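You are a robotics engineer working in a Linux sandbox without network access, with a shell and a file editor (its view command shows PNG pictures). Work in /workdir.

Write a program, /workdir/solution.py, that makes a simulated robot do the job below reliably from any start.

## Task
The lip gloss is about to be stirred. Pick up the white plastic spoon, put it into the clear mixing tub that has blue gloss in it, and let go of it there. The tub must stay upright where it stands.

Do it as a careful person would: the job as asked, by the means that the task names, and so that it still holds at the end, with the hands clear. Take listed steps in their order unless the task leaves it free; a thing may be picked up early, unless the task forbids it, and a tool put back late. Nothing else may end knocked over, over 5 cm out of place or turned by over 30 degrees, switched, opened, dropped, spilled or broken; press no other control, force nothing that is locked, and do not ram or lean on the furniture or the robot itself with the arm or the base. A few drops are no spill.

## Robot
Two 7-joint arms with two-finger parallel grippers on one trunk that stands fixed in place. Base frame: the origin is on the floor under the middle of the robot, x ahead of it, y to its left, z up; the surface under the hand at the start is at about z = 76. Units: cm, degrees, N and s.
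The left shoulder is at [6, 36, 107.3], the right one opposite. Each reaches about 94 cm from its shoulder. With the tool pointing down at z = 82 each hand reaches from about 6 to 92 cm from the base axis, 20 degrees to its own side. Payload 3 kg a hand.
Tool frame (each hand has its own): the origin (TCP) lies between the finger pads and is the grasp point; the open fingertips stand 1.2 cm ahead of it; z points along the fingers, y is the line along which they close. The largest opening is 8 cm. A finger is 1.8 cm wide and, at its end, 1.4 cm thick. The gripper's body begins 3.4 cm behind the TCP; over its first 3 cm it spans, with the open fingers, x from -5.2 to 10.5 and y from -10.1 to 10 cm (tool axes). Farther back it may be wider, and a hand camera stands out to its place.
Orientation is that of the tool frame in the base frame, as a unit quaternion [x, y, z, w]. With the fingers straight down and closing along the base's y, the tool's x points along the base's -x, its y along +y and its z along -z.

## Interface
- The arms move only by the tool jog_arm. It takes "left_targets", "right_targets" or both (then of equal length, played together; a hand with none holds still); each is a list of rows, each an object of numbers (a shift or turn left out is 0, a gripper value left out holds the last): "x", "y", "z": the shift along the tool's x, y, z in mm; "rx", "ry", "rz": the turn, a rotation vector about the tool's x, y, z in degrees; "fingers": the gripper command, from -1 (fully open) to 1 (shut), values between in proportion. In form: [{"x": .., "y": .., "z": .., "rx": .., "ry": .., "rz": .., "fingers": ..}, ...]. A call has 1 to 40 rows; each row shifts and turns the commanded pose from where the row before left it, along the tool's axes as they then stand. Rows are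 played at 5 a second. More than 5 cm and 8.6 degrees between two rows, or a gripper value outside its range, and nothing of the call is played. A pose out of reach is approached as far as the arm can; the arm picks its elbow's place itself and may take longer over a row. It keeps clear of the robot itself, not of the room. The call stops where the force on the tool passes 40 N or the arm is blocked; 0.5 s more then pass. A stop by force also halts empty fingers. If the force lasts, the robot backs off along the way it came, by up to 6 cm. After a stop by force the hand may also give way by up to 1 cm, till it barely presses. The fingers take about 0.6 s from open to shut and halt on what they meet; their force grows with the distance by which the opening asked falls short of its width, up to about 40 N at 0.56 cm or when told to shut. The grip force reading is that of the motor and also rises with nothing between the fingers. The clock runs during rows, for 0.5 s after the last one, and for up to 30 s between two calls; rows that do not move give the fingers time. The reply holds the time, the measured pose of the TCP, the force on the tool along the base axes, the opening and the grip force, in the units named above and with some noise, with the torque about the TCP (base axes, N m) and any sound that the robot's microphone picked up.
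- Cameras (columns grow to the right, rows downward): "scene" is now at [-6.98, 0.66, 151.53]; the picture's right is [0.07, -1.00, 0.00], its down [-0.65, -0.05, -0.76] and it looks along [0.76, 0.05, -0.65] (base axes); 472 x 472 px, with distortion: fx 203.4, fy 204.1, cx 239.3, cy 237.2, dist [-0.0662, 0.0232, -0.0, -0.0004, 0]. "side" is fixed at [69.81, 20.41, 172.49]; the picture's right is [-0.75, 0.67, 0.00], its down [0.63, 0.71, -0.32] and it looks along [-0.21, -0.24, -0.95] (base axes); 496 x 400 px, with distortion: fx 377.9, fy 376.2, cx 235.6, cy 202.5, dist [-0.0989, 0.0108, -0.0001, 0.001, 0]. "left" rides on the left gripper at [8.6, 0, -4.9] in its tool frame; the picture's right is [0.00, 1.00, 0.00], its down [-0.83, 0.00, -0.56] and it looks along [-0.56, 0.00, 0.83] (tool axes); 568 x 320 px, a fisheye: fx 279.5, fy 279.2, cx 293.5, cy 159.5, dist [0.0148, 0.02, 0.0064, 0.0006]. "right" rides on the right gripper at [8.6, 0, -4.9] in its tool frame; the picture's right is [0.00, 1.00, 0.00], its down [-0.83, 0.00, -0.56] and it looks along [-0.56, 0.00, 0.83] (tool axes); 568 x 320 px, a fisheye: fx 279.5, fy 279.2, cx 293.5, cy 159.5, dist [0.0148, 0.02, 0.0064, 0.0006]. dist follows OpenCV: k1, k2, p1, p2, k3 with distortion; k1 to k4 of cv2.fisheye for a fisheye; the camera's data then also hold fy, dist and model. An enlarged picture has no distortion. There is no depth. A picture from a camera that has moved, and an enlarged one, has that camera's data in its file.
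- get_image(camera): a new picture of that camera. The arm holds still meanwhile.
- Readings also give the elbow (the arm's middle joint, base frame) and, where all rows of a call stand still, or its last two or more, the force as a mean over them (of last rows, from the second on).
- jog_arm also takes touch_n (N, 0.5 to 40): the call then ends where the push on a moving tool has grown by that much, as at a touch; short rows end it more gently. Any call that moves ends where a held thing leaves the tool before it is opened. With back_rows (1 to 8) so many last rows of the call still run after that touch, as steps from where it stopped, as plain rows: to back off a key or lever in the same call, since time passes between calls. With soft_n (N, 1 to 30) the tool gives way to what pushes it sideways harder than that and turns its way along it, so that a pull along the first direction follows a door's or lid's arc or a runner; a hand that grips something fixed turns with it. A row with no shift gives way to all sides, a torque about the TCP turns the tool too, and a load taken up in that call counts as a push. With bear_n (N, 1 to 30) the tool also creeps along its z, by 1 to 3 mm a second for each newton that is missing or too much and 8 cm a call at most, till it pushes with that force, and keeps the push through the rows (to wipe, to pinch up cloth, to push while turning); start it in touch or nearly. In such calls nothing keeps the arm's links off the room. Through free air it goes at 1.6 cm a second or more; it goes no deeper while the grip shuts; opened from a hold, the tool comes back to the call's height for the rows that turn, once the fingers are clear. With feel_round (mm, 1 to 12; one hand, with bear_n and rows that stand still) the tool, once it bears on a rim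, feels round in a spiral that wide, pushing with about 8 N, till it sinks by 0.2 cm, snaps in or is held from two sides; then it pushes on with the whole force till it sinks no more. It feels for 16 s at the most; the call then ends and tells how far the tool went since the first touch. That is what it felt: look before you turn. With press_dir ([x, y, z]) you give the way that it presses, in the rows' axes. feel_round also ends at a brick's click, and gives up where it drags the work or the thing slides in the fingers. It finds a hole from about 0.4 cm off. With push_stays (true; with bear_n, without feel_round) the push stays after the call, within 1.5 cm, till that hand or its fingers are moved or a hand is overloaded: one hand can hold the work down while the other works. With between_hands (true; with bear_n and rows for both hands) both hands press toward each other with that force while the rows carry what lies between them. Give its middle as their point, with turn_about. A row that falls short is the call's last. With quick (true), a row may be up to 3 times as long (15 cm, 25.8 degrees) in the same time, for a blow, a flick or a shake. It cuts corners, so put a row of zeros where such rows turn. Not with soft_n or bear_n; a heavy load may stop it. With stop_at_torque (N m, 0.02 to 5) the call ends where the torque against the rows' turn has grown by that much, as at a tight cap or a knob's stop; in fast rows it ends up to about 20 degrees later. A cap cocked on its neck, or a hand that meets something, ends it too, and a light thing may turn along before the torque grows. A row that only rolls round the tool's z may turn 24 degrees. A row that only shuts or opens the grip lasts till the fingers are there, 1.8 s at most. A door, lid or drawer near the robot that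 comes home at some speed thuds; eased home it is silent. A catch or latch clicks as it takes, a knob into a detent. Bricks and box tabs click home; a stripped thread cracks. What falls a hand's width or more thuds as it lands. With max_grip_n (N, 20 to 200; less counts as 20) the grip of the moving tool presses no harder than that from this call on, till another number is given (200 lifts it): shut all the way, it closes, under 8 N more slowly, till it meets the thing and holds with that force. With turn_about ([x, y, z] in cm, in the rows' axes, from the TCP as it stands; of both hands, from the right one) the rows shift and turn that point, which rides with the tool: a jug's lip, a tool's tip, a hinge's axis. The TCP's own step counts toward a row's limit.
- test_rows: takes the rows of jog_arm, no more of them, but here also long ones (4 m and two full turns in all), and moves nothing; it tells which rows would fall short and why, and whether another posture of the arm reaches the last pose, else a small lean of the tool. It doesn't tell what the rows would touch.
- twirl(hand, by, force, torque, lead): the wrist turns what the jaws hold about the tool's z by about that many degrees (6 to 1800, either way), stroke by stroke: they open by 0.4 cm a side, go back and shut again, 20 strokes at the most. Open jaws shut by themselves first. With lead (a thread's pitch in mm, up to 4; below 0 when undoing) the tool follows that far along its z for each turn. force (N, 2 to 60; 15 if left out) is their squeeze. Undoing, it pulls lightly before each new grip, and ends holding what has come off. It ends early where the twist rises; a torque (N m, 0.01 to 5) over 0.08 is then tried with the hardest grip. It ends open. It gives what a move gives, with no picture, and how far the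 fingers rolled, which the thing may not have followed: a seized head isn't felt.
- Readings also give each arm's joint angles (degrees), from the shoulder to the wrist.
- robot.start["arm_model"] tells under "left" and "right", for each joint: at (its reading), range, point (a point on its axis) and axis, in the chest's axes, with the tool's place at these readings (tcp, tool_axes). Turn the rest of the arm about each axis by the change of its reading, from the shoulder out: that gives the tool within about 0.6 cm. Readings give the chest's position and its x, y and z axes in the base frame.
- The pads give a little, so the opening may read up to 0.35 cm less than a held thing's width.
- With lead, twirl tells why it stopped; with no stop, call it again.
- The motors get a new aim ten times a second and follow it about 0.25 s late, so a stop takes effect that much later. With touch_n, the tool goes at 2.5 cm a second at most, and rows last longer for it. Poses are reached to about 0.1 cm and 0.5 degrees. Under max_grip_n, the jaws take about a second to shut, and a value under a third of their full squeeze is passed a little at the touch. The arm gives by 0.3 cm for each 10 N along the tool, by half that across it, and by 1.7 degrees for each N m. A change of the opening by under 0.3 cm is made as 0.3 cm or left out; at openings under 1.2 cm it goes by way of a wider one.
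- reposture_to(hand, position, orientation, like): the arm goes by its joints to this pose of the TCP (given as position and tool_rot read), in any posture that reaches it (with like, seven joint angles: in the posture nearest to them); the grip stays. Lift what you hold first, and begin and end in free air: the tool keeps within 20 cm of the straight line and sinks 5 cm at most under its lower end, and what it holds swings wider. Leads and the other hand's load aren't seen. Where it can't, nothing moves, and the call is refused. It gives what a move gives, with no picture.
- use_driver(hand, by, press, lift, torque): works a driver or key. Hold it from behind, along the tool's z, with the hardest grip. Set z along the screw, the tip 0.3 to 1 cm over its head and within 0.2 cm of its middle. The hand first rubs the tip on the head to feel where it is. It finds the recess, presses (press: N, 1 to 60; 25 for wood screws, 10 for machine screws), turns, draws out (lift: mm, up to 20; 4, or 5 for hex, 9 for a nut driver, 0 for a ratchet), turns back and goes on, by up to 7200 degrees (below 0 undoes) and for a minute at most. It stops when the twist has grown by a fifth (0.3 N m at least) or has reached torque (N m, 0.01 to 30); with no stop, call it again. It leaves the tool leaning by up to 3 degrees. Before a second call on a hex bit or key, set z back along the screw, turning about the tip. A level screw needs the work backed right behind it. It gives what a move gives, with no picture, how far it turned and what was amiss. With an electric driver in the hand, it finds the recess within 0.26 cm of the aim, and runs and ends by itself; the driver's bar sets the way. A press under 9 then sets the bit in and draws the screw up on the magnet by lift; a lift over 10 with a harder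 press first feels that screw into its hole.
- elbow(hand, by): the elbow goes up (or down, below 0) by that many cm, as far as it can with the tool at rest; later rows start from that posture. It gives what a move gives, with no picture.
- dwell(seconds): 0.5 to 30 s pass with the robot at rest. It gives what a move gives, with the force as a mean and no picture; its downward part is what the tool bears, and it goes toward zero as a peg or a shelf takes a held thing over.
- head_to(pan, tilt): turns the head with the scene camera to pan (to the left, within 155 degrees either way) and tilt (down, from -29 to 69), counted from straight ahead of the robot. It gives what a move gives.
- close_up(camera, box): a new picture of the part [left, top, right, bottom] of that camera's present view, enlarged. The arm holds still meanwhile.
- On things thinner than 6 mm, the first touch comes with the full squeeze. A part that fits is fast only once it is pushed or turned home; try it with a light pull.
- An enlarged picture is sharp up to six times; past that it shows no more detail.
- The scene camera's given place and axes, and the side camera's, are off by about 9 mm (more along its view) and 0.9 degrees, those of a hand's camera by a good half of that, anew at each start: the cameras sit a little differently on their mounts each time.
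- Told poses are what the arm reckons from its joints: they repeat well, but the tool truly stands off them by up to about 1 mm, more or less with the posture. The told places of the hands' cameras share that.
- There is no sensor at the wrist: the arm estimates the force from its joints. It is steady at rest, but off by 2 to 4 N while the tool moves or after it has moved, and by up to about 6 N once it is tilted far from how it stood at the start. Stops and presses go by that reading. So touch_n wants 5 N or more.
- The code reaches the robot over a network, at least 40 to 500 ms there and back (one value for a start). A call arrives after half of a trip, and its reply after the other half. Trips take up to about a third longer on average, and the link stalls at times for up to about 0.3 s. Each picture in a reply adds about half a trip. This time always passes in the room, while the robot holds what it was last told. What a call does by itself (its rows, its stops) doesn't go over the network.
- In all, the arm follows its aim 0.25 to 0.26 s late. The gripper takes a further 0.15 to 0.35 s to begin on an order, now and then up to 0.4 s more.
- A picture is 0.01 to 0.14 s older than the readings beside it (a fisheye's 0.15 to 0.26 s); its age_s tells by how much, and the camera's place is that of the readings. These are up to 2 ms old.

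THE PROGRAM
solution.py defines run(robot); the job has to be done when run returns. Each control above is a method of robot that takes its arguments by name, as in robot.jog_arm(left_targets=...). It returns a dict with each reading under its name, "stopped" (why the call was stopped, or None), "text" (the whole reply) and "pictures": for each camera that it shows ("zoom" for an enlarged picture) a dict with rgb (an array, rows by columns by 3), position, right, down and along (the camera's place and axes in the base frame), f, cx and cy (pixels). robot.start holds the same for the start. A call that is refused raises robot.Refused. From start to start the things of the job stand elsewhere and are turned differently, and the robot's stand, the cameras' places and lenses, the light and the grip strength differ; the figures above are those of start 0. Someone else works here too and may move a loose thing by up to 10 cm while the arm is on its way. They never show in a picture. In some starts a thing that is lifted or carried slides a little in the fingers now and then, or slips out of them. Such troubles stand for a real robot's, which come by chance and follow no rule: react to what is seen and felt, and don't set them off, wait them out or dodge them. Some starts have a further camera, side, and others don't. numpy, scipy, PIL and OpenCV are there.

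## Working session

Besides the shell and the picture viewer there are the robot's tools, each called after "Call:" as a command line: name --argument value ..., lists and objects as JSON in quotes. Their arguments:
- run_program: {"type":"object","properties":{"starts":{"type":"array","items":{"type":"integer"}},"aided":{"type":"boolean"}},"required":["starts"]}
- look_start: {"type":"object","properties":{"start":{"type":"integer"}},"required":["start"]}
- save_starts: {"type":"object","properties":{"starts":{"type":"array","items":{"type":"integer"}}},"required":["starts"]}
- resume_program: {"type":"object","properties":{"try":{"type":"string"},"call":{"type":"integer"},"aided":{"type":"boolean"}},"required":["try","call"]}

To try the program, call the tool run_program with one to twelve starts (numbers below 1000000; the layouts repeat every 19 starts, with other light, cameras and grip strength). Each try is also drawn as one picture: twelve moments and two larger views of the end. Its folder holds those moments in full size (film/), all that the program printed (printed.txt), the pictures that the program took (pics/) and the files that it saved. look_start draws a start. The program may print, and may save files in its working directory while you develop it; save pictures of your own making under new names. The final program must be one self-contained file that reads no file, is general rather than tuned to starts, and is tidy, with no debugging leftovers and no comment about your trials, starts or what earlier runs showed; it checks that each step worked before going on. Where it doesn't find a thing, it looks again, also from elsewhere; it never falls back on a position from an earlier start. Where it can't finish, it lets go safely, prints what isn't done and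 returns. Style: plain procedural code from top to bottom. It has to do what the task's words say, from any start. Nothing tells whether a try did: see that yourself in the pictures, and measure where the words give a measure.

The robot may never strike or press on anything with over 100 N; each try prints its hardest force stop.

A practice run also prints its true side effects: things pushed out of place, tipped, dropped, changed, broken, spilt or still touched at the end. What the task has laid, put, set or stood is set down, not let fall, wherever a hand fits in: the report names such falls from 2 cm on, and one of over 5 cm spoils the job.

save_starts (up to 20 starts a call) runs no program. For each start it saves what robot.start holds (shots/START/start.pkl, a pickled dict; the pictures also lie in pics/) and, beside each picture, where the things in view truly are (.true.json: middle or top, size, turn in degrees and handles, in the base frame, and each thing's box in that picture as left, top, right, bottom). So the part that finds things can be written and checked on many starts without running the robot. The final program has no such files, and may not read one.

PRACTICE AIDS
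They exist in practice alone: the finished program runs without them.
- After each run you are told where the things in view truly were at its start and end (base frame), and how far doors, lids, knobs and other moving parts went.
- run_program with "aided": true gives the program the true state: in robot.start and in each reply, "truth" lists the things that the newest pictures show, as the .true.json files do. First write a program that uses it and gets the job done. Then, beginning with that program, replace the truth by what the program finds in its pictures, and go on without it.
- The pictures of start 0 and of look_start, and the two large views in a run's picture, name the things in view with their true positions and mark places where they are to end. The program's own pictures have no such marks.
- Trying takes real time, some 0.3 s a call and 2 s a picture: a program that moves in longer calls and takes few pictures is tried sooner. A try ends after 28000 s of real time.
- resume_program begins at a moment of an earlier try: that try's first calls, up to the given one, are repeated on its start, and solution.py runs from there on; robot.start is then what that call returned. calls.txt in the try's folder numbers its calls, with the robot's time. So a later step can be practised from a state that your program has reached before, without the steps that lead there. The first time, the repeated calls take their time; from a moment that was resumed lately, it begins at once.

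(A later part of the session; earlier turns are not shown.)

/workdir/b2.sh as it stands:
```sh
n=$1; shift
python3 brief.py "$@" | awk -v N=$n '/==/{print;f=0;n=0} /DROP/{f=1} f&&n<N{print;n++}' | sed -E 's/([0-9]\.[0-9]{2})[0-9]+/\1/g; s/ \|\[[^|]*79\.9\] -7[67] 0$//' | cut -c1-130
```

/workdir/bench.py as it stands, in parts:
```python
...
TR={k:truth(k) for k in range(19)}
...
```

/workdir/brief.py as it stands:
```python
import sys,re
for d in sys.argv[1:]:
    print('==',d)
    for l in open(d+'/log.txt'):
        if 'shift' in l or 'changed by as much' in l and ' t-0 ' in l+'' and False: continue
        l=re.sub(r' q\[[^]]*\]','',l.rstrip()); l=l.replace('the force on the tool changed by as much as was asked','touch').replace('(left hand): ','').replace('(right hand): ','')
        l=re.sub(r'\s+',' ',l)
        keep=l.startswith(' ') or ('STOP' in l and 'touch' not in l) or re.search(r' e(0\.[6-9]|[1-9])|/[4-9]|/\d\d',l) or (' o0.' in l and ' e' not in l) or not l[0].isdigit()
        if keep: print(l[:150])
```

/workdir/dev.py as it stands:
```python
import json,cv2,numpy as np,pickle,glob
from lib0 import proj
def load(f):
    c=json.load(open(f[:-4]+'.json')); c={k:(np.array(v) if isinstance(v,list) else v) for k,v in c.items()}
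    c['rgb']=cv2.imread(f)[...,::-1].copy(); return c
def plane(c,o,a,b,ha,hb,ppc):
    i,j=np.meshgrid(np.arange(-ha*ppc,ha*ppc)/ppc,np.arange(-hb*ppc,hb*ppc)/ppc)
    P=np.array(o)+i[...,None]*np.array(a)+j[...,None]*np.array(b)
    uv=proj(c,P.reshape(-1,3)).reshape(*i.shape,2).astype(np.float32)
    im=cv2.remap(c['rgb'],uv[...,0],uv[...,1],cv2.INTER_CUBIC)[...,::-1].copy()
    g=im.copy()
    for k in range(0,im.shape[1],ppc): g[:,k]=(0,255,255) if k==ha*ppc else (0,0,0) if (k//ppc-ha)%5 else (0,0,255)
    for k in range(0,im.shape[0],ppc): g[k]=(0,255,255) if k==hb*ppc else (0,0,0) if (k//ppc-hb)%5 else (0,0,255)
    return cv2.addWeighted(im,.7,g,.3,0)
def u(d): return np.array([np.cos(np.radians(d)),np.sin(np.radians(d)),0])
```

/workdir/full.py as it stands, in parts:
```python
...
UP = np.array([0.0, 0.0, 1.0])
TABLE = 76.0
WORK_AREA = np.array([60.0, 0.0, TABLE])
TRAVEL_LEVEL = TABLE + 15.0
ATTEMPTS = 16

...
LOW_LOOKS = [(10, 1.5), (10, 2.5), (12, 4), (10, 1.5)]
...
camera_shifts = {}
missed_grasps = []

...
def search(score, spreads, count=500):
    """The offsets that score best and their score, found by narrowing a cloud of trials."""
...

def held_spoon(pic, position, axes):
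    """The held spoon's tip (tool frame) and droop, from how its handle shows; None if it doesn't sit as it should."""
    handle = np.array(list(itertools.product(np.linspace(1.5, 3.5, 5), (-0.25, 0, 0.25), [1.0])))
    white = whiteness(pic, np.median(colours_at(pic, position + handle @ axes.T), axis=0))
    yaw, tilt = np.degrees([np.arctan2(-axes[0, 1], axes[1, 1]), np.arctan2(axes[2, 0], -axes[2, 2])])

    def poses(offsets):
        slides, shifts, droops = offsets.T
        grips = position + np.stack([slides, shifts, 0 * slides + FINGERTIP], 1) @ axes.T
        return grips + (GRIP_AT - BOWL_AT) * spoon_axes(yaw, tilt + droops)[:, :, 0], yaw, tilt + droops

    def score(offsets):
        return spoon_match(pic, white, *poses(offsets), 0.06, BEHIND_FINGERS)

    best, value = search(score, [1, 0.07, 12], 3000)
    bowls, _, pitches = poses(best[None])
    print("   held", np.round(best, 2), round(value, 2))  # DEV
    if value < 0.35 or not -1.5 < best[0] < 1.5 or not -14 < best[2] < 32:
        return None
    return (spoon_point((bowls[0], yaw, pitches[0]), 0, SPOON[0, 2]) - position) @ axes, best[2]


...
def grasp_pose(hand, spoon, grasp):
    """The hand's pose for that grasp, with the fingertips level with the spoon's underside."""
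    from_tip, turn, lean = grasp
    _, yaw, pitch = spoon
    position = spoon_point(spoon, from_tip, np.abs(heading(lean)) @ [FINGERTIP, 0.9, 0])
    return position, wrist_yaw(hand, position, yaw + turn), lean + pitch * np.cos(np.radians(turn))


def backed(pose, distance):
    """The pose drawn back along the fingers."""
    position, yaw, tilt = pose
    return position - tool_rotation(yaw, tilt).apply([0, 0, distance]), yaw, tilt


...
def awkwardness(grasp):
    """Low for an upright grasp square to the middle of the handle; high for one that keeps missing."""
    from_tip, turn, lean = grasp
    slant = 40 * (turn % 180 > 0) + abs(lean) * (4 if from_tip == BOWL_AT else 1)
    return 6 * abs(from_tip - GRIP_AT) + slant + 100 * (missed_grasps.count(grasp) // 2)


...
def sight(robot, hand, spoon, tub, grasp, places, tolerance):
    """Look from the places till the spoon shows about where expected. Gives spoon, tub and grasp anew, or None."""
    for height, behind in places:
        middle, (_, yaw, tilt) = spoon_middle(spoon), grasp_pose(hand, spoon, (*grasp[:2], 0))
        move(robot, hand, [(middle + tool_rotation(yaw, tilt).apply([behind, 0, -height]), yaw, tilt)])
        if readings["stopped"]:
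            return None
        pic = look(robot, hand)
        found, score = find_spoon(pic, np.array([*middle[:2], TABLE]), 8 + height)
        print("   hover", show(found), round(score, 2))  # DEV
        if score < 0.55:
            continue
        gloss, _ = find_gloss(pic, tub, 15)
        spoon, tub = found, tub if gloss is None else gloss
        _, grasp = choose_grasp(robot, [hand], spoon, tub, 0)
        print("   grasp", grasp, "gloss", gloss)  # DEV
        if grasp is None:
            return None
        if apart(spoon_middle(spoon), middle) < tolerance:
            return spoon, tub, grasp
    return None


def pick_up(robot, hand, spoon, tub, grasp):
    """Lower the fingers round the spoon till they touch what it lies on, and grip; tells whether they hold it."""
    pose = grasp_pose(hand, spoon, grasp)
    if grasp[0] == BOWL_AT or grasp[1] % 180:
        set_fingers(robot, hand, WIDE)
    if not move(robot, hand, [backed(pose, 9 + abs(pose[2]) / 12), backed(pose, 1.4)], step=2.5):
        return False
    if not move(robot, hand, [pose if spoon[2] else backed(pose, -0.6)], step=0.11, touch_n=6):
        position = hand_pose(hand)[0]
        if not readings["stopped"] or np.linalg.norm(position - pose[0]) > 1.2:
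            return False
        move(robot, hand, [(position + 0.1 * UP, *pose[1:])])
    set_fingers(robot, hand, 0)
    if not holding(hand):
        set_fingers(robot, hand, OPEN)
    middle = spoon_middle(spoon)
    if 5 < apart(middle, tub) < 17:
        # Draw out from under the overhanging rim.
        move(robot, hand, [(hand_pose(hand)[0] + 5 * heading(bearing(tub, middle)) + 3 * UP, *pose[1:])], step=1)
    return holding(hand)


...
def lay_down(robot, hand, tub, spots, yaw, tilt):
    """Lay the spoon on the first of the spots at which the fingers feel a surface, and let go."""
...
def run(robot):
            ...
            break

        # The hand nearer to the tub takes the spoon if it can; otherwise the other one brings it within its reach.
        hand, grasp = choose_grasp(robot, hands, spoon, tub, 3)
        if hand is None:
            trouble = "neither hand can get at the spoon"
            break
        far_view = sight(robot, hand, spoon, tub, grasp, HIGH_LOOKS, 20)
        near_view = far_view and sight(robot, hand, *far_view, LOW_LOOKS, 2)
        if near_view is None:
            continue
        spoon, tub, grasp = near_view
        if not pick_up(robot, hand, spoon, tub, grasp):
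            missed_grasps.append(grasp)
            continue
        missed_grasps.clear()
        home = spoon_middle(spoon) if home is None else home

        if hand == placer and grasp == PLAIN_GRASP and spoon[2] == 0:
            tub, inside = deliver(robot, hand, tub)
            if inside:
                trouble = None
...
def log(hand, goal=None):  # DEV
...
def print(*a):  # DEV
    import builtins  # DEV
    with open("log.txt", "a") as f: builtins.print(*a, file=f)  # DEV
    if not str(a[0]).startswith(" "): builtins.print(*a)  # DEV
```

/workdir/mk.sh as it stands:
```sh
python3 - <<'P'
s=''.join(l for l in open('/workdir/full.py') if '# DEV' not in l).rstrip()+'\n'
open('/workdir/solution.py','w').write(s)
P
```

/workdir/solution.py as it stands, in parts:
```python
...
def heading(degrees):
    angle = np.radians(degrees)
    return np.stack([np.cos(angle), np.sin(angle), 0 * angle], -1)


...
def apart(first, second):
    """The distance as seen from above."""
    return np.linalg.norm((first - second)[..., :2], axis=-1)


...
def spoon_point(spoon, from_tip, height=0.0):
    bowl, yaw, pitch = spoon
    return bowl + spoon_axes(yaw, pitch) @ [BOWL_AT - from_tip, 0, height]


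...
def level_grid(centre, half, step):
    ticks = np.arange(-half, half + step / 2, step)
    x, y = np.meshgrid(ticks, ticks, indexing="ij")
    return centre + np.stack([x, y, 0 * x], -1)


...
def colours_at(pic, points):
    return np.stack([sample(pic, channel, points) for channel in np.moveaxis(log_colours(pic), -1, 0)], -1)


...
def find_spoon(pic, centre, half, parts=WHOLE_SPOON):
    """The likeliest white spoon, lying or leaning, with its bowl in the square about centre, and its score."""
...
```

```bash
cd /workdir && sh mk.sh; sh b2.sh 22 runs/021_*
```

```text
== runs/021_start2020
 DROP share 0.93
48.5 l [75.2 25.2 92.8] y-189 t28 o0.0 g18 |[66.9, 27.0, 76.4] -177 8
 in tub [80.99 24.84 77.4 ] mid [71.22 27.27 75.72] yaw 1.5 pitch 0 0.48
 in tub [80.99 24.86 77.4 ] mid [76.8 13.96 75.72] yaw 47.1 pitch 0 0.51
 survey mid [67.07 26.31 76.2 ] yaw 184.2 pitch 0 0.78 tub [81.26 24.31 77.4 ]
 hover mid [66.62 26.96 75.82] yaw 183.3 pitch 0 0.76
 grasp (9.0, 180, -20) gloss [80.68 24.82 77.4 ]
 hover mid [66.61 26.91 76.52] yaw 182.8 pitch 0 0.93
 grasp (9.0, 0, 20) gloss [80.26 25.03 77.4 ]
97.1 l [68.7 27. 77.5] y-177 t20 o0.83 g18 |[66.8, 27.1, 76.8] -177 7
 spot [56. 15. 76.]
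111.0 l [56.1 14.9 78.7] y0 t20 o0.8 g17 e2.2/0 F2 STOP row 9 touch |[58.2, 14.9, 78.0] 0 7 |[69.7, 21.1, 80.2] -49 5
 survey mid [56.51 12.47 76.2 ] yaw 347.2 pitch 0 0.85 tub [70.21 20.34 77.4 ]
 hover mid [56.44 13.22 75.74] yaw 346.0 pitch 0 0.54
 hover mid [56.45 13.28 75.79] yaw 346.0 pitch 0 0.52
 survey mid [56.5 12.47 76.2 ] yaw 347.2 pitch 0 0.85 tub [70.12 20.30 77.4 ]
 hover mid [56.4 13.26 75.7 ] yaw 345.5 pitch 0 0.52
 hover mid [56.35 13.31 75.7 ] yaw 345.9 pitch 0 0.52
 survey mid [56.51 12.47 76.2 ] yaw 347.2 pitch 0 0.85 tub [70.14 20.29 77.4 ]
 hover mid [56.4 13.32 75.75] yaw 346.0 pitch 0 0.53
 hover mid [56.33 13.35 75.71] yaw 345.8 pitch 0 0.53
 survey mid [56.5 12.47 76.2 ] yaw 347.1 pitch 0 0.85 tub [70.12 20.29 77.4 ]
== runs/021_start2021
 DROP share 0.75
92.4 l [66. 16.7 92.5] y-198 t22 o0.0 g17 |[64.6, 14.9, 76.5] 115 17
 in tub [75.96 14.89 77.4 ] mid [73.87 7.91 80.89] yaw 168.0 pitch 48 0.38
 in tub [75.92 14.96 77.4 ] mid [72.1 4.4 76.3] yaw 48.8 pitch 0 0.48
 survey mid [63.31 12.72 76.2 ] yaw 116.1 pitch 0 0.91 tub [74.44 12.63 77.4 ]
 hover mid [64.27 15.01 75.78] yaw 113.0 pitch 0 0.88
 grasp (2.4, -145, 0) gloss [75.81 15.16 77.4 ]
 hover mid [64.25 14.96 76.74] yaw 115.8 pitch 0 0.95
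 grasp (2.4, -145, 0) gloss [75.81 15.23 77.4 ]
143.4 l [62.4 19.2 78. ] y-29 t-0 o0.0 g19 |[67.1, 16.8, 77.8] 153 13 |[77.2, 15.7, 81.1] -76 21
148.0 l [57.2 19.1 80.4] y-29 t1 o3.2 g0 e0.7/1 |[67.5, 16.8, 77.6] 149 20 |[77.5, 14.6, 81.0] -78 18
 survey mid [66.32 14.59 76.2 ] yaw 151.5 pitch 0 0.83 tub [77.24 12.28 77.4 ]
 hover mid [67.54 16.64 75.84] yaw 149.0 pitch 0 0.71
 grasp (2.4, 180, 0) gloss [78.00 14.46 77.4 ]
 hover mid [67.52 16.7 76.66] yaw 147.2 pitch 0 0.66
 grasp (2.4, 180, 0) gloss [78.65 14.24 77.4 ]
181.0 l [63.8 19.2 77.6] y-33 t-0 o0.54 g24 |[67.6, 16.4, 77.9] 146 88 |[75.5, 10.7, 82.7] -34 64
 spot [51. 24. 76.]
191.6 l [51. 23.9 78. ] y0 t-0 o0.51 g24 e1.5/0 F3 STOP row 12 touch |[55.8, 23.9, 78.7] -176 84 |[66.4, 24.2, 82.7] -5 70
 survey mid [59.29 8.47 79.65] yaw 7.7 pitch 47 0.59 tub [68.80 20.95 77.4 ]
 survey mid [59.89 8.9 79.62] yaw 4.5 pitch 47 0.6 tub [68.80 20.95 77.4 ]
 survey mid [48.06 19.97 79.71] yaw 22.2 pitch 48 0.49 tub [68.80 20.95 77.4 ]
== runs/021_start2023
 DROP share 0.7
50.0 l [67.1 12.9 92.4] y-201 t21 o0.0 g25 |[68.9, 16.5, 76.7] 51 5
 in tub [75.99 10.01 77.4 ] mid [73.9 3.16 81.7 ] yaw 165.9 pitch 42 0.34
 in tub [76.03 10.00 77.4 ] mid [71.88 -0.86 75.7 ] yaw 47.3 pitch 0 0.53
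 survey mid [70.3 17.88 76.2 ] yaw 51.2 pitch 0 0.88 tub [77.34 11.16 77.4 ]
 hover mid [69.02 16.64 76.58] yaw 50.8 pitch 0 0.84
 grasp (12.8, 145, 40) gloss [75.93 10.18 77.4 ]
 hover mid [68.99 16.42 76.59] yaw 51.8 pitch 0 0.67
 grasp (12.8, 145, 40) gloss [75.75 9.96 77.4 ]
100.2 l [66. 12.1 77.8] y-163 t40 o0.84 g21 |[71.8, 14.4, 77.1] 22 6
 spot [52. 21. 76.]
116.4 l [52. 20.9 77.5] y-0 t40 o0.84 g21 e1.0/0 F1 STOP row 14 touch |[45.9, 20.6, 76.7] -177 7 |[72.3, 11.2, 79.9] -70 0
 survey mid [46.34 21.79 76.2 ] yaw 183.9 pitch 0 0.92 tub [73.57 12.47 77.4 ]
 hover mid [45.99 20.74 75.94] yaw 183.0 pitch 0 0.69
 grasp (9.0, 0, 0) gloss None
 hover mid [45.91 20.65 75.9 ] yaw 183.3 pitch 0 0.75
 grasp (9.0, 0, 0) gloss None
154.8 l [47.8 20.7 77.2] y-177 t-0 o3.24 g0 e0.7/0 F-0 STOP row 14 the force on the tool passed its limit at 40 N (the readings ar
157.9 l [47.8 20.7 77.3] y-177 t-0 o0.72 g35 |[46.0, 20.6, 76.3] -176 7 |[72.3, 11.2, 79.9] -70 0
 gloss [72.08 11.32 77.4 ] 0.15
 held [0.02 0.01 1.43] 0.92
 held [ 0.16 -0.03 3.24] 0.69
== runs/021_start2024
 DROP share 1.19
46.8 l [82.6 11.5 93.3] y-198 t36 o0.0 g31 |[82.8, 11.1, 80.2] 170 31
 in tub [80.88 10.42 77.4 ] mid [82.98 11.21 80.14] yaw 170.0 pitch 39 0.85
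Done: the spoon is in the tub.
== runs/021_start2025
 DROP share 1.22
48.3 l [71. 9.7 93.4] y-202 t36 o0.0 g18 |[72.7, 9.2, 80.2] 143 29
 in tub [71.02 9.75 77.4 ] mid [73.08 8.79 79.36] yaw 142.6 pitch 35 0.91
Done: the spoon is in the tub.
== runs/021_start2026
 DROP share 1.23
77.5 l [80.7 14.7 93.4] y-196 t37 o0.0 g30 |[82.7, 14.2, 80.2] 162 29
 in tub [81.12 14.91 77.4 ] mid [83.24 14.02 79.49] yaw 162.7 pitch 33 0.91
Done: the spoon is in the tub.
```

```bash
cd /workdir && for s in 2020 2023 2021; do echo == $s; awk '/DROP/{f=1} f&&/grasp/{g++} g>=2&&n<9{print;n++}' runs/021_start$s/log.txt | grep -v shift | sed -E 's/ q\[[^]]*\]//; s/the force on the tool changed by as much as was asked/touch/' | cut -c1-170; done; ls runs/021_start2020/film
```

```text
== 2020
   grasp (9.0, 0, 20) gloss [80.26638137 25.03556608 77.4       ]
90.6 l [68.  27.1 79.2] y-177 t20 o3.2 g0 e0.1/0 |[66.9, 27.0, 76.4] -177 8 |[81.0, 25.0, 79.9] -76 0
95.1 l [68.7 27.  77.5] y-177 t20 o3.2 g0 e0.1/0 |[66.9, 27.0, 76.4] -177 8 |[81.0, 25.0, 79.9] -76 0
97.1 l [68.7 27.  77.5] y-177 t20 o0.83 g18 |[66.8, 27.1, 76.8] -177 7 |[81.0, 25.0, 79.9] -76 0
99.0 l [63.7 27.7 80.4] y-177 t20 o0.83 g18 e0.1/0 |[61.8, 27.7, 79.7] -177 7 |[76.2, 25.1, 80.2] -77 5
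   spot [56. 15. 76.]
106.1 l [56.  15.  84.1] y-0 t20 o0.79 g17 e0.1/1 |[58.1, 15.1, 83.4] 0 7 |[69.7, 21.1, 80.3] -49 7
108.7 l [56.  15.  79.5] y0 t20 o0.79 g18 e0.1/0 |[58.0, 15.1, 78.8] 1 7 |[69.7, 21.1, 80.2] -49 5
111.0 l [56.1 14.9 78.7] y0 t20 o0.8 g17 e2.2/0 F2 STOP row 9 (left hand): touch |[58.2, 14.9, 78.0] 0 7 |[69.7, 21.1, 80.2] -49 5
== 2023
   grasp (12.8, 145, 40) gloss [75.75871709  9.96169126 77.4       ]
89.6 l [70.5 17.1 86.6] y-164 t0 o4.39 g0 |[68.9, 16.5, 76.7] 51 5 |[76.0, 10.0, 79.9] -76 0
92.9 l [64.7 11.7 79.1] y-163 t40 o4.39 g0 e0.1/0 |[68.9, 16.5, 76.7] 51 5 |[76.0, 10.0, 79.9] -76 0
97.5 l [65.8 12.  77.8] y-163 t40 o4.39 g0 e0.2/0 |[68.9, 16.5, 76.7] 52 5 |[76.0, 10.0, 79.9] -76 0
100.2 l [66.  12.1 77.8] y-163 t40 o0.84 g21 |[71.8, 14.4, 77.1] 22 6 |[76.0, 10.0, 79.9] -77 0
102.5 l [62.4 15.4 80.7] y-164 t40 o0.84 g20 e0.1/0 |[68.2, 17.6, 79.9] 21 7 |[72.5, 11.9, 80.2] -82 6
   spot [52. 21. 76.]
109.7 l [52. 21. 84.] y0 t40 o0.84 g20 e0.1/0 |[45.9, 20.6, 83.1] -176 7 |[72.3, 11.2, 79.9] -70 0
112.6 l [51.9 20.9 79.5] y0 t40 o0.84 g20 e0.1/0 |[45.9, 20.6, 78.6] -176 7 |[72.3, 11.2, 79.9] -70 0
== 2021
   grasp (2.4, -145, 0) gloss [75.81585961 15.23863262 77.4       ]
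134.8 l [62.9 15.8 85.7] y-32 t-0 o4.42 g0 |[64.6, 14.9, 76.5] 115 17 |[76.0, 15.0, 79.9] -76 0
136.8 l [62.2 19.3 79.3] y-29 t0 o4.42 g0 e0.1/0 |[64.6, 14.9, 76.5] 115 17 |[76.0, 15.0, 79.9] -76 0
141.5 l [62.2 19.2 77.5] y-29 t0 o4.42 g0 e0.2/0 |[64.5, 14.9, 76.5] 114 16 |[76.0, 15.0, 79.9] -76 0
143.4 l [62.4 19.2 78. ] y-29 t-0 o0.0 g19 |[67.1, 16.8, 77.8] 153 13 |[77.2, 15.7, 81.1] -76 21
145.9 l [62.4 19.2 78.1] y-29 t-0 o3.2 g0 |[67.7, 17.2, 78.1] 152 16 |[77.9, 15.9, 81.4] -79 24
148.0 l [57.2 19.1 80.4] y-29 t1 o3.2 g0 e0.7/1 |[67.5, 16.8, 77.6] 149 20 |[77.5, 14.6, 81.0] -78 18
150.1 l [57.2 19.1 95. ] y-29 t1 o3.2 g0 e0.0/0 |[67.5, 16.8, 77.6] 149 20 |[77.5, 14.6, 81.0] -78 18
153.0 l [ 38.   42.  112.1] y-0 t-0 o3.2 g0 e0.1/0 |[67.5, 16.8, 77.6] 149 20 |[77.5, 14.6, 81.0] -78 18
00_0s.png
01_24s.png
02_50s.png
03_80s.png
04_111s.png
05_137s.png
06_174s.png
07_211s.png
08_247s.png
09_283s.png
10_319s.png
11_367s.png
```

View /workdir/runs/021_start2021/film.png

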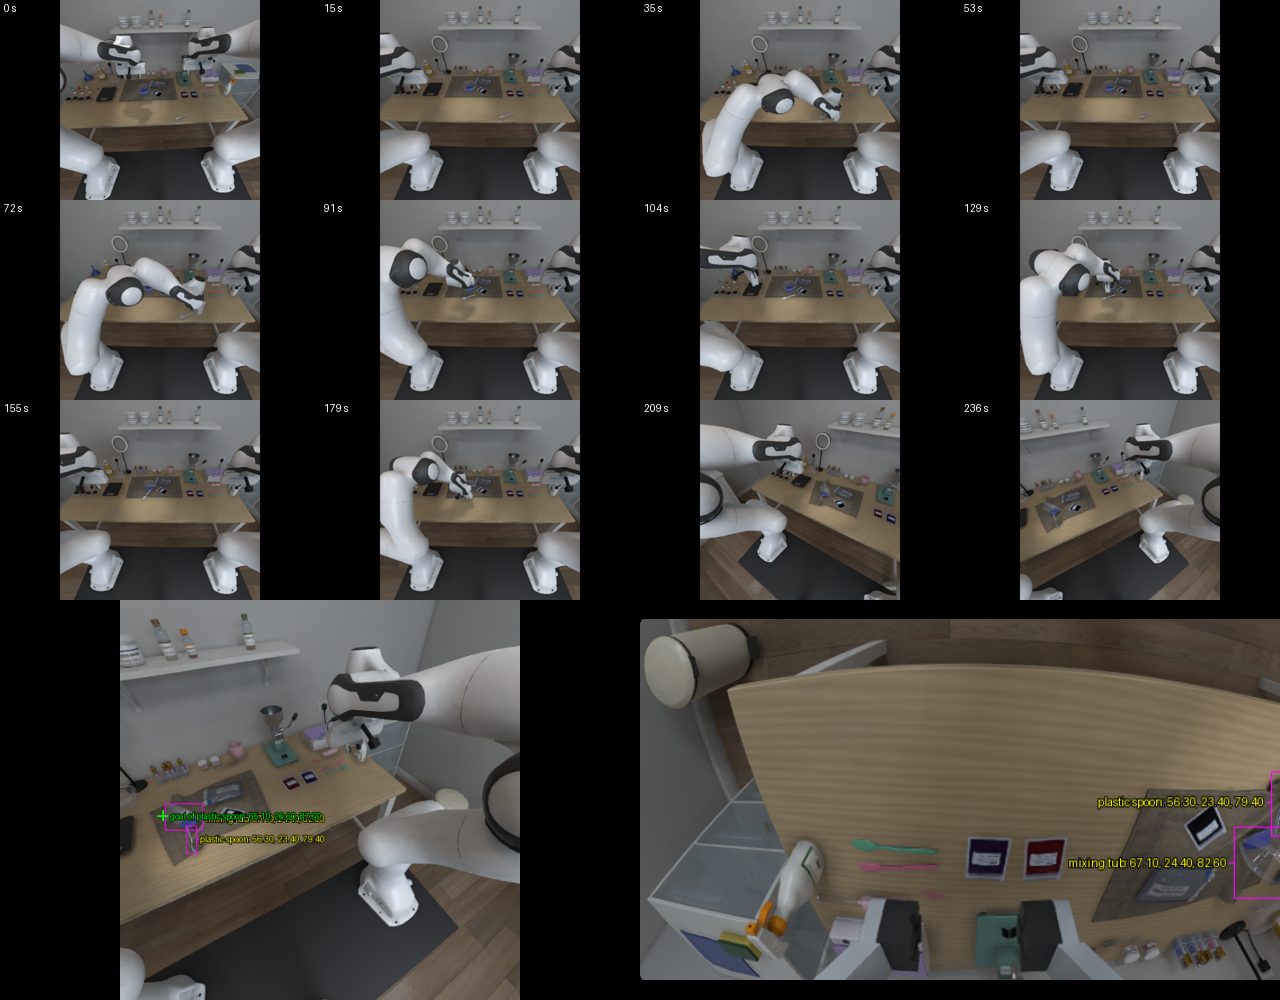

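```bash
cd /workdir && cat > t14.py <<'E'
import glob,re,numpy as np
for d in sorted(glob.glob('runs/0[0-2]*')):
    try: L=open(d+'/log.txt').read().split('\n')
    except: continue
    M=[(i,l) for i,l in enumerate(L) if l[:1].isdigit()]
    for k in range(2,len(M)-3):
        l=M[k][1]; p=M[k-1][1]
        o=lambda l:float(re.search(r' o(\S+)',l)[1]); pos=lambda l:np.array(re.search(r'\[([^]]*)\]',l)[1].split(),float)
        if ' e' in l or o(l)>2.5 or o(p)<2.9 or pos(l)[2]>79.5: continue
        T=re.findall(r'\|\[([^]]*)\] (\S+) (\S+)',l)
        if len(T)<2: continue
        tub=np.array(T[1][0].split(','),float); sp=np.array(T[0][0].split(','),float)
        if pos(l)[0]<tub[0]-15 or not -37<pos(l)[1]-tub[1]<27: continue
        after=[re.findall(r'\|\[([^]]*)\]',m[1]) for m in M[k+1:k+3]]; after=[np.array(a[1].split(','),float) for a in after if len(a)>1]
        stop=[re.search(r' F(\S+) STOP',m[1]) for m in M[k-2:k]]
        print(d[5:],'dx %.1f'%(pos(l)[0]-tub[0]+12.2),'z',pos(M[k-2][1])[2],pos(p)[2],pos(l)[2],re.search(r' t\S+',l)[0],'touch' if any(stop) else '-','o',o(p),o(l),'spoon z',sp[2],T[0][2],'tub moved',round(max([np.linalg.norm(a-tub) for a in after],default=-1),1))
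E
python3 t14.py
```

```text
010_start10 dx -1.9 z 79.5 77.6 77.6  t-0 - o 3.19 0.71 spoon z 76.4 8 tub moved 0.9
011_start11 dx 1.0 z 81.3 79.5 79.5  t32 - o 3.19 0.0 spoon z 79.7 32 tub moved 0.0
011_start11 dx 0.8 z 80.9 79.4 79.4  t32 - o 3.19 0.0 spoon z 79.7 32 tub moved 0.0
011_start11 dx 0.8 z 80.8 79.1 79.0  t31 - o 3.19 0.0 spoon z 79.7 32 tub moved 0.0
011_start11 dx 0.8 z 80.8 79.2 79.2  t32 - o 3.19 0.0 spoon z 79.7 32 tub moved 0.0
011_start11 dx 1.0 z 81.2 79.4 79.4  t32 - o 3.19 0.0 spoon z 79.7 32 tub moved 0.0
011_start11 dx 0.9 z 81.0 79.4 79.4  t32 - o 3.19 0.0 spoon z 79.7 32 tub moved 0.0
011_start11 dx 0.8 z 80.9 79.1 79.1  t31 - o 3.19 0.0 spoon z 79.7 32 tub moved 0.0
011_start11 dx 0.9 z 81.2 79.4 79.4  t32 - o 3.19 0.0 spoon z 79.7 32 tub moved 0.0
011_start11 dx 1.0 z 81.4 79.5 79.5  t33 - o 3.19 0.0 spoon z 79.7 32 tub moved 0.0
011_start11 dx 0.9 z 80.9 79.2 79.2  t32 - o 3.19 0.0 spoon z 79.7 32 tub moved 0.0
011_start11 dx 0.8 z 80.9 79.2 79.2  t32 - o 3.19 0.0 spoon z 79.7 32 tub moved 0.0
011_start11 dx 0.8 z 81.1 79.4 79.4  t32 - o 3.19 0.0 spoon z 79.7 32 tub moved 0.0
011_start13 dx -1.9 z 77.7 77.8 78.2  t20 - o 4.39 0.26 spoon z 77.5 53 tub moved 0.0
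011_start13 dx -1.5 z 77.8 77.8 78.2  t20 - o 4.39 0.26 spoon z 76.6 34 tub moved 0.0
011_start13 dx -1.7 z 77.7 77.8 78.1  t20 - o 4.39 0.23 spoon z 77.0 27 tub moved 0.0
011_start13 dx -1.6 z 77.8 77.8 78.1  t20 - o 4.39 0.23 spoon z 77.2 34 tub moved 0.0
011_start13 dx -2.2 z 77.5 77.6 77.6  t-0 - o 3.2 0.0 spoon z 76.2 4 tub moved 0.0
011_start22 dx -2.1 z 79.5 77.5 77.5  t-0 - o 3.19 0.8 spoon z 76.5 9 tub moved 0.0
012_start11 dx -0.2 z 77.8 77.8 77.8  t19 - o 3.19 0.82 spoon z 76.5 13 tub moved 0.0
012_start24 dx -1.7 z 77.8 77.7 78.2  t21 - o 4.42 0.23 spoon z 77.4 67 tub moved 0.0
012_start24 dx -1.3 z 77.7 77.8 78.2  t21 - o 4.42 0.21 spoon z 76.6 35 tub moved 0.0
012_start24 dx -1.5 z 79.5 77.7 78.2  t-20 - o 4.39 0.18 spoon z 76.7 38 tub moved 0.0
012_start24 dx -1.4 z 77.8 77.8 77.8  t40 - o 4.37 0.26 spoon z 76.4 8 tub moved 0.0
012_start26 dx -1.9 z 79.5 77.3 77.3  t0 - o 3.19 0.81 spoon z 76.4 4 tub moved 0.0
013_start11 dx -0.0 z 77.8 77.8 77.8  t20 touch o 3.19 0.76 spoon z 76.4 9 tub moved 0.0
013_start29 dx -0.2 z 77.8 77.8 78.5  t40 touch o 4.41 0.09 spoon z 76.8 84 tub moved 0.0
013_start30 dx 2.3 z 77.8 77.8 77.9  t20 touch o 4.39 0.83 spoon z 76.7 6 tub moved 0.0
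016_start15 dx -2.6 z 79.6 77.5 77.5  t-0 - o 3.2 0.75 spoon z 76.5 5 tub moved 0.0
021_start2020 dx -0.1 z 79.2 77.5 77.5  t20 - o 3.2 0.83 spoon z 76.8 7 tub moved 12.0
021_start2021 dx -2.6 z 79.3 77.5 78.0  t-0 - o 4.42 0.0 spoon z 77.8 13 tub moved 1.1
021_start2021 dx 0.5 z 79.2 77.5 77.6  t-0 - o 4.42 0.54 spoon z 77.9 88 tub moved 16.0
021_start2023 dx 2.2 z 79.1 77.8 77.8  t40 - o 4.39 0.84 spoon z 77.1 6 tub moved 4.0
```

```bash
cd /workdir && cat > bench8.py <<'E'
from bench import *
import solution as S
def job8(a):
    f,lay=a; p=load(f); mid,yaw,tub=TR[lay]
    if p['position'][2]>94: return None
    sp,sc=S.find_spoon(p,np.array([*mid[:2],76.]),12)
    if sc<.6: return None
    ref=np.median(S.colours_at(p,np.array([S.spoon_point(sp,t,.6) for t in (1.5,2.4,3.3,7,9,11)])),axis=0)
    side=S.heading(sp[1]+90)
    wood=np.array([S.spoon_point(sp,t,.2)+y*side for t in (4.5,5.5,8,9,10,12,13) for y in (-3.1,-2.3,-1.5,1.5,2.3,3.1)])
    wood=wood[wood[:,0]<tub[0]-13.5]
    G=S.level_grid(np.array([tub[0]-9.5,mid[1],76.5]),12,1.).reshape(-1,3)
    G=G[(abs(G[:,0]-tub[0]+9.5)<1.1)&(G[:,1]>tub[1]-33)&(G[:,1]<tub[1]+23)&(S.apart(G,mid)<16)]
    out=[]
    for P in (wood,G):
        d=ref-S.colours_at(p,P) if len(P) else np.zeros((0,3)); d=d[~np.isnan(d).any(1)]; out.append(d)
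    return f,out
if __name__=='__main__':
    rs=sorted(glob.glob('runs/00[79]*')+glob.glob('runs/01[047]*')+glob.glob('runs/021*'))
    J=[([f for f in sorted(glob.glob(d+'/pics/*.png')) if ('left' in f or 'right' in f) and '/000_' not in f][1],int(d.split('start')[1])%19) for d in rs]
    with Pool(2) as p: R=[r for r in p.map(job8,J) if r]
    pickle.dump(R,open('v/cloth.pkl','wb'))
    for i,nm in enumerate(['wood','towel']):
        D=np.vstack([r[1][i] for r in R]); print(nm,len(D),'dr',np.percentile(D[:,0],[0,1,50,99,100]).round(2),'chroma',np.percentile(D[:,2]-D[:,0],[0,1,50,99,100]).round(2))
        for k in (0,1,2,3): print('   k',k,np.percentile(D[:,0]-k*(D[:,2]-D[:,0]),[0,1,5,50,95,99,100]).round(2))
E
timeout 500 python3 bench8.py
```

```text
wood 2130 dr [-0.27 -0.14  0.02  0.28  0.35] chroma [0.38 0.41 0.5  0.57 0.62]
   k 0 [-0.27 -0.14 -0.09  0.02  0.2   0.28  0.35]
   k 1 [-0.8  -0.66 -0.61 -0.47 -0.29 -0.22 -0.17]
   k 2 [-1.35 -1.22 -1.14 -0.96 -0.77 -0.7  -0.62]
   k 3 [-1.9  -1.77 -1.67 -1.45 -1.24 -1.16 -1.07]
towel 1061 dr [-0.17  0.1   0.45  0.83  1.18] chroma [0.05 0.3  0.4  0.53 0.58]
   k 0 [-0.17  0.1   0.19  0.45  0.69  0.83  1.18]
   k 1 [-0.41 -0.34 -0.26  0.05  0.31  0.42  0.71]
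   k 2 [-0.92 -0.85 -0.73 -0.35 -0.07  0.05  0.25]
   k 3 [-1.46 -1.37 -1.22 -0.75 -0.43 -0.25  0.1 ]
```

```bash
cd /workdir && python3 - <<'E'
s=open('full.py').read()
def rep(a,b):
    global s
    assert s.count(a)==1,a
    s=s.replace(a,b)
rep('''TRAVEL_LEVEL = TABLE + 15.0
''','''TOWEL_LEVEL = TABLE + 0.6
TRAVEL_LEVEL = TABLE + 15.0
''')
rep('''def held_spoon(''','''def towel_beside(pic, spoon, position, yaw):
    """Whether fingers closing at that place would sweep over something darker and greyer than the wood."""
    white = np.nanmedian(colours_at(pic, np.array([spoon_point(spoon, at, 0.6) for at in range(1, 13)])), axis=0)
    sweep = np.array([x * heading(yaw) + y * heading(yaw + 90)
                      for x in (-1.4, 0, 1.4) for y in (-3.3, -2.4, -1.5, 1.5, 2.4, 3.3)])
    darker = white - colours_at(pic, np.array([*position[:2], TOWEL_LEVEL]) + sweep)
    print("   towel", np.round(np.sort(darker @ [2, 0, -1])[[0, 8, -3, -2, -1]], 2))  # DEV
    return (darker @ [2, 0, -1] > -0.08).sum() > 1


def held_spoon(''')
rep('''    """Low for an upright grasp square to the middle of the handle; high for one that keeps missing."""''',
'''    """Low for an upright grasp square to the middle of the handle; high at a place where grasps keep missing."""''')
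rep('100 * (missed_grasps.count(grasp) // 2)','100 * (misses.count(from_tip) // 2)')
rep('missed_grasps.append(grasp)','misses.append(grasp[0])')
s=s.replace('missed_grasps','misses')
rep('''    """Look from the places till the spoon shows about where expected. Gives spoon, tub and grasp anew, or None."""''',
'''    """Look from the places till the spoon shows about where expected. Gives spoon, tub, grasp and picture, or None."""''')
rep('''            return spoon, tub, grasp
''','''            return spoon, tub, grasp, pic
''')
rep('''sight(robot, hand, *far_view, LOW_LOOKS, 2)''','''sight(robot, hand, *far_view[:3], LOW_LOOKS, 2)''')
rep('''        spoon, tub, grasp = near_view
        if not pick_up(robot, hand, spoon, tub, grasp):''','''        spoon, tub, grasp, pic = near_view
        if not pick_up(robot, hand, spoon, tub, grasp, pic):''')
rep('''def pick_up(robot, hand, spoon, tub, grasp):
    """Lower the fingers round the spoon till they touch what it lies on, and grip; tells whether they hold it."""
    pose = grasp_pose(hand, spoon, grasp)
''','''def pick_up(robot, hand, spoon, tub, grasp, pic):
    """Lower the fingers round the spoon till they touch what it lies on, and grip; tells whether they hold it."""
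    pose = grasp_pose(hand, spoon, grasp)
    sink = 0.0 if spoon[2] else 0.6
    if towel_beside(pic, spoon, *pose[:2]):
        # Fingertips pressed into the towel would pinch it, and drag it along with the tub.
        sink = min(sink, spoon_point(spoon, grasp[0])[2] - TOWEL_LEVEL + 0.07 * min(len(misses), 3))
''')
rep('''[pose if spoon[2] else backed(pose, -0.6)]''','''[(pose[0] - sink * UP, *pose[1:])]''')
open('full.py','w').write(s)
E
cat > exp_lay.py <<'E'


_deliver, _done = deliver, []


def deliver(robot, hand, tub):
    if _done:
        return _deliver(robot, hand, tub)
    _done.append(1)
    rng = np.random.default_rng()
    spot = np.array([tub[0] - 12.2 + rng.uniform(-4, 3), tub[1] + rng.uniform(13, 19), TABLE])
    yaw = rng.choice([90, -90, -90, 90, 0, 180, 60, -120]) + rng.uniform(-15, 15)
    if abs(np.sin(np.radians(yaw))) > 0.5:
        spot[1] += 3
    print("   DROP lay", np.round(spot - tub + [12.2, 0, 0], 1), round(yaw))
    lay_down(robot, hand, tub, [spot], yaw, 0.0)
    return tub, False
E
cat full.py exp_lay.py > solution.py; python3 -c "import solution"; awk 'length>120 && !/# DEV/' full.py
```

```text
(no output)
```

Call:
run_program --starts '[2021,2022,2023,2025,2027,2030]' --aided true

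```text
start 2021: the program ran to its end; ended at 343 s after 209 calls; force stops 0; side effects: none; picture: runs/022_start2021/film.png
truly, at the start (base frame, cm): plastic spoon middle [42.3, -20.2, 76.2], turned 113.0 degrees; mixing tub middle [76.0, 15.0, 79.9], turned -76.0 degrees; pigment pouch middle [71.1, -28.1, 76.3], turned -86.0 degrees; blue pouch zip middle [76.7, 4.2, 76.8], turned to -0.0 degrees (shut 0.0, open 70.0); pigment pouch middle [73.9, 1.1, 76.8], turned -42.0 degrees; pigment pouch middle [70.8, -38.8, 76.3], turned -93.0 degrees; red pouch zip middle [75.3, -27.8, 76.3], turned to -0.0 degrees (shut 0.0, open 70.0); work towel middle [82.8, 10.0, 76.3], its own corners [[63.8, 40.1, 76.3], [63.8, -19.9, 76.3], [101.9, -20.0, 76.3], [101.8, 40.0, 76.3]], 100% lying open; purple pouch zip middle [75.0, -39.0, 76.3], turned to -0.0 degrees (shut 0.0, open 70.0); filler lever middle [93.9, -40.1, 97.9], turned to -0.0 degrees (shut 0.0, open 50.0)
truly, at the end (base frame, cm): plastic spoon middle [78.6, 14.1, 81.0], turned 163.0 degrees; mixing tub middle [76.0, 15.0, 79.9], turned -76.0 degrees
truly, parts that move: blue pouch zip turns from 0 (shut) to 70 (open) degrees: -0 at the start, -0 to -0 on the way, -0 at the end; red pouch zip turns from 0 (shut) to 70 (open) degrees: -0 at the start, -0 to -0 on the way, -0 at the end; purple pouch zip turns from 0 (shut) to 70 (open) degrees: -0 at the start, -0 to -0 on the way, -0 at the end; filler lever turns from 0 (shut) to 50 (open) degrees: -0 at the start, -0 to -0 on the way, -0 at the end; kitchen scale tare button slides from 0 (shut) to 2 (open) mm: -0 at the start, -0 to -0 on the way, -0 at the end
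The spoon slipped out of the fingers.
The spoon slipped out of the fingers.
Done: the spoon is in the tub.

start 2022: the program ran to its end; ended at 86 s after 58 calls; force stops 0; side effects: none; picture: runs/022_start2022/film.png
truly, at the start (base frame, cm): plastic spoon middle [37.3, 12.2, 76.2], turned -85.0 degrees; mixing tub middle [71.0, 15.0, 79.9], turned -76.0 degrees; kitchen scale tare button middle [62.4, 50.5, 77.9], slid to -0.0 (shut 0.0, open 0.2); pigment pouch middle [68.9, 1.1, 76.8], turned -42.0 degrees; blue pouch zip middle [71.7, 4.2, 76.8], turned to -0.0 degrees (shut 0.0, open 70.0)
truly, at the end (base frame, cm): plastic spoon middle [73.5, 14.2, 80.4], turned 162.0 degrees; mixing tub middle [71.0, 15.0, 79.9], turned -76.0 degrees; kitchen scale tare button middle [62.4, 50.5, 77.9], slid to -0.0 (shut 0.0, open 0.2); alcohol spray trigger middle [61.9, -73.5, 94.0], turned to -0.0 degrees (shut 0.0, open 20.0)
truly, parts that move: kitchen scale tare button slides from 0 (shut) to 2 (open) mm: -0 at the start, -0 to -0 on the way, -0 at the end; blue pouch zip turns from 0 (shut) to 70 (open) degrees: -0 at the start, -0 to -0 on the way, -0 at the end; alcohol spray trigger turns from 0 (shut) to 20 (open) degrees: -0 at the start, -0 to -0 on the way, -0 at the end
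The spoon slipped out of the fingers.
Done: the spoon is in the tub.

start 2023: the program ran to its end; ended at 191 s after 91 calls; force stops 0; side effects: tub was pushed out of place; picture: runs/022_start2023/film.png
truly, at the start (base frame, cm): plastic spoon middle [55.8, -7.9, 76.2], turned -82.0 degrees; mixing tub middle [76.0, 10.0, 79.9], turned -76.0 degrees; pigment pouch middle [71.1, -33.1, 76.3], turned -86.0 degrees
truly, at the end (base frame, cm): plastic spoon middle [79.3, 11.8, 80.6], turned 164.0 degrees; mixing tub middle [76.5, 12.5, 79.9], turned -117.0 degrees
truly, parts that move: blue pouch zip turns from 0 (shut) to 70 (open) degrees: -0 at the start, -0 to -0 on the way, -0 at the end; red pouch zip turns from 0 (shut) to 70 (open) degrees: -0 at the start, -0 to -0 on the way, -0 at the end; purple pouch zip turns from 0 (shut) to 70 (open) degrees: -0 at the start, -0 to -0 on the way, -0 at the end; kitchen scale tare button slides from 0 (shut) to 2 (open) mm: -0 at the start, -0 to -0 on the way, -0 at the end
Done: the spoon is in the tub.

start 2025: the program ran to its end; ended at 113 s after 61 calls; force stops 0; side effects: none; picture: runs/022_start2025/film.png
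truly, at the start (base frame, cm): plastic spoon middle [38.4, -5.9, 76.2], turned -74.0 degrees; mixing tub middle [71.0, 10.0, 79.9], turned -76.0 degrees; kitchen scale tare button middle [62.4, 45.5, 77.9], slid to -0.0 (shut 0.0, open 0.2); pigment pouch middle [66.1, -33.1, 76.3], turned -86.0 degrees
truly, at the end (base frame, cm): plastic spoon middle [73.8, 8.7, 80.6], turned 158.0 degrees; mixing tub middle [70.9, 10.0, 79.9], turned -76.0 degrees; kitchen scale tare button middle [62.4, 45.5, 77.9], slid to -0.0 (shut 0.0, open 0.2); pigment pouch middle [65.8, -43.8, 76.3], turned -93.0 degrees
truly, parts that move: kitchen scale tare button slides from 0 (shut) to 2 (open) mm: -0 at the start, -0 to -0 on the way, -0 at the end; blue pouch zip turns from 0 (shut) to 70 (open) degrees: -0 at the start, -0 to -0 on the way, -0 at the end; red pouch zip turns from 0 (shut) to 70 (open) degrees: -0 at the start, -0 to -0 on the way, -0 at the end
Done: the spoon is in the tub.

start 2027: the program ran to its end; ended at 242 s after 127 calls; force stops 0; side effects: none; picture: runs/022_start2027/film.png
truly, at the start (base frame, cm): plastic spoon middle [39.7, -11.8, 76.2], turned 121.0 degrees; mixing tub middle [71.0, 10.0, 79.9], turned -76.0 degrees; pigment pouch middle [66.1, -33.1, 76.3], turned -86.0 degrees; red pouch zip middle [70.2, -32.8, 76.3], turned to -0.0 degrees (shut 0.0, open 70.0); pigment pouch middle [68.9, -4.0, 76.8], turned -42.0 degrees; pigment pouch middle [65.8, -43.8, 76.3], turned -93.0 degrees; purple pouch zip middle [70.0, -44.0, 76.3], turned to -0.0 degrees (shut 0.0, open 70.0); blue pouch zip middle [71.7, -0.9, 76.8], turned to -0.0 degrees (shut 0.0, open 70.0); filler lever middle [88.9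, -45.1, 97.9], turned to -0.0 degrees (shut 0.0, open 50.0); work towel middle [77.8, 5.0, 76.3], its own corners [[58.8, 35.1, 76.3], [58.8, -24.9, 76.3], [96.9, -25.0, 76.3], [96.8, 35.0, 76.3]], 100% lying open; kitchen scale tare button middle [62.4, 45.5, 77.9], slid to -0.0 (shut 0.0, open 0.2)
truly, at the end (base frame, cm): plastic spoon middle [73.7, 8.9, 80.5], turned 158.0 degrees; mixing tub middle [71.0, 10.0, 79.9], turned -76.0 degrees; kitchen scale tare button middle [62.4, 45.5, 77.9], slid to -0.0 (shut 0.0, open 0.2); pigment pouch middle [65.8, -43.8, 76.3], turned -93.0 degrees
truly, parts that move: red pouch zip turns from 0 (shut) to 70 (open) degrees: -0 at the start, -0 to -0 on the way, -0 at the end; purple pouch zip turns from 0 (shut) to 70 (open) degrees: -0 at the start, -0 to -0 on the way, -0 at the end; blue pouch zip turns from 0 (shut) to 70 (open) degrees: -0 at the start, -0 to -0 on the way, -0 at the end; filler lever turns from 0 (shut) to 50 (open) degrees: -0 at the start, -0 to -0 on the way, -0 at the end; kitchen scale tare button slides from 0 (shut) to 2 (open) mm: -0 at the start, -0 to -0 on the way, -0 at the end
Done: the spoon is in the tub.

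start 2030: the program ran to its end; ended at 121 s after 64 calls; force stops 0; side effects: none; picture: runs/022_start2030/film.png
truly, at the start (base frame, cm): plastic spoon middle [53.6, -15.8, 76.2], turned 120.0 degrees; mixing tub middle [76.0, 10.0, 79.9], turned -76.0 degrees; pigment pouch middle [71.1, -33.1, 76.3], turned -86.0 degrees; kitchen scale tare button middle [67.4, 45.5, 77.9], slid to -0.0 (shut 0.0, open 0.2); red pouch zip middle [75.2, -32.8, 76.3], turned to -0.0 degrees (shut 0.0, open 70.0); pigment pouch middle [70.8, -43.8, 76.3], turned -93.0 degrees; pigment pouch middle [73.9, -4.0, 76.8], turned -42.0 degrees
truly, at the end (base frame, cm): plastic spoon middle [78.6, 8.9, 80.5], turned 160.0 degrees; mixing tub middle [76.0, 10.0, 79.9], turned -76.0 degrees
truly, parts that move: kitchen scale tare button slides from 0 (shut) to 2 (open) mm: -0 at the start, -0 to -0 on the way, -0 at the end; red pouch zip turns from 0 (shut) to 70 (open) degrees: -0 at the start, -0 to -0 on the way, -0 at the end; blue pouch zip turns from 0 (shut) to 70 (open) degrees: -0 at the start, -0 to -0 on the way, -0 at the end; purple pouch zip turns from 0 (shut) to 70 (open) degrees: -0 at the start, -0 to -0 on the way, -0 at the end
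Done: the spoon is in the tub.
```

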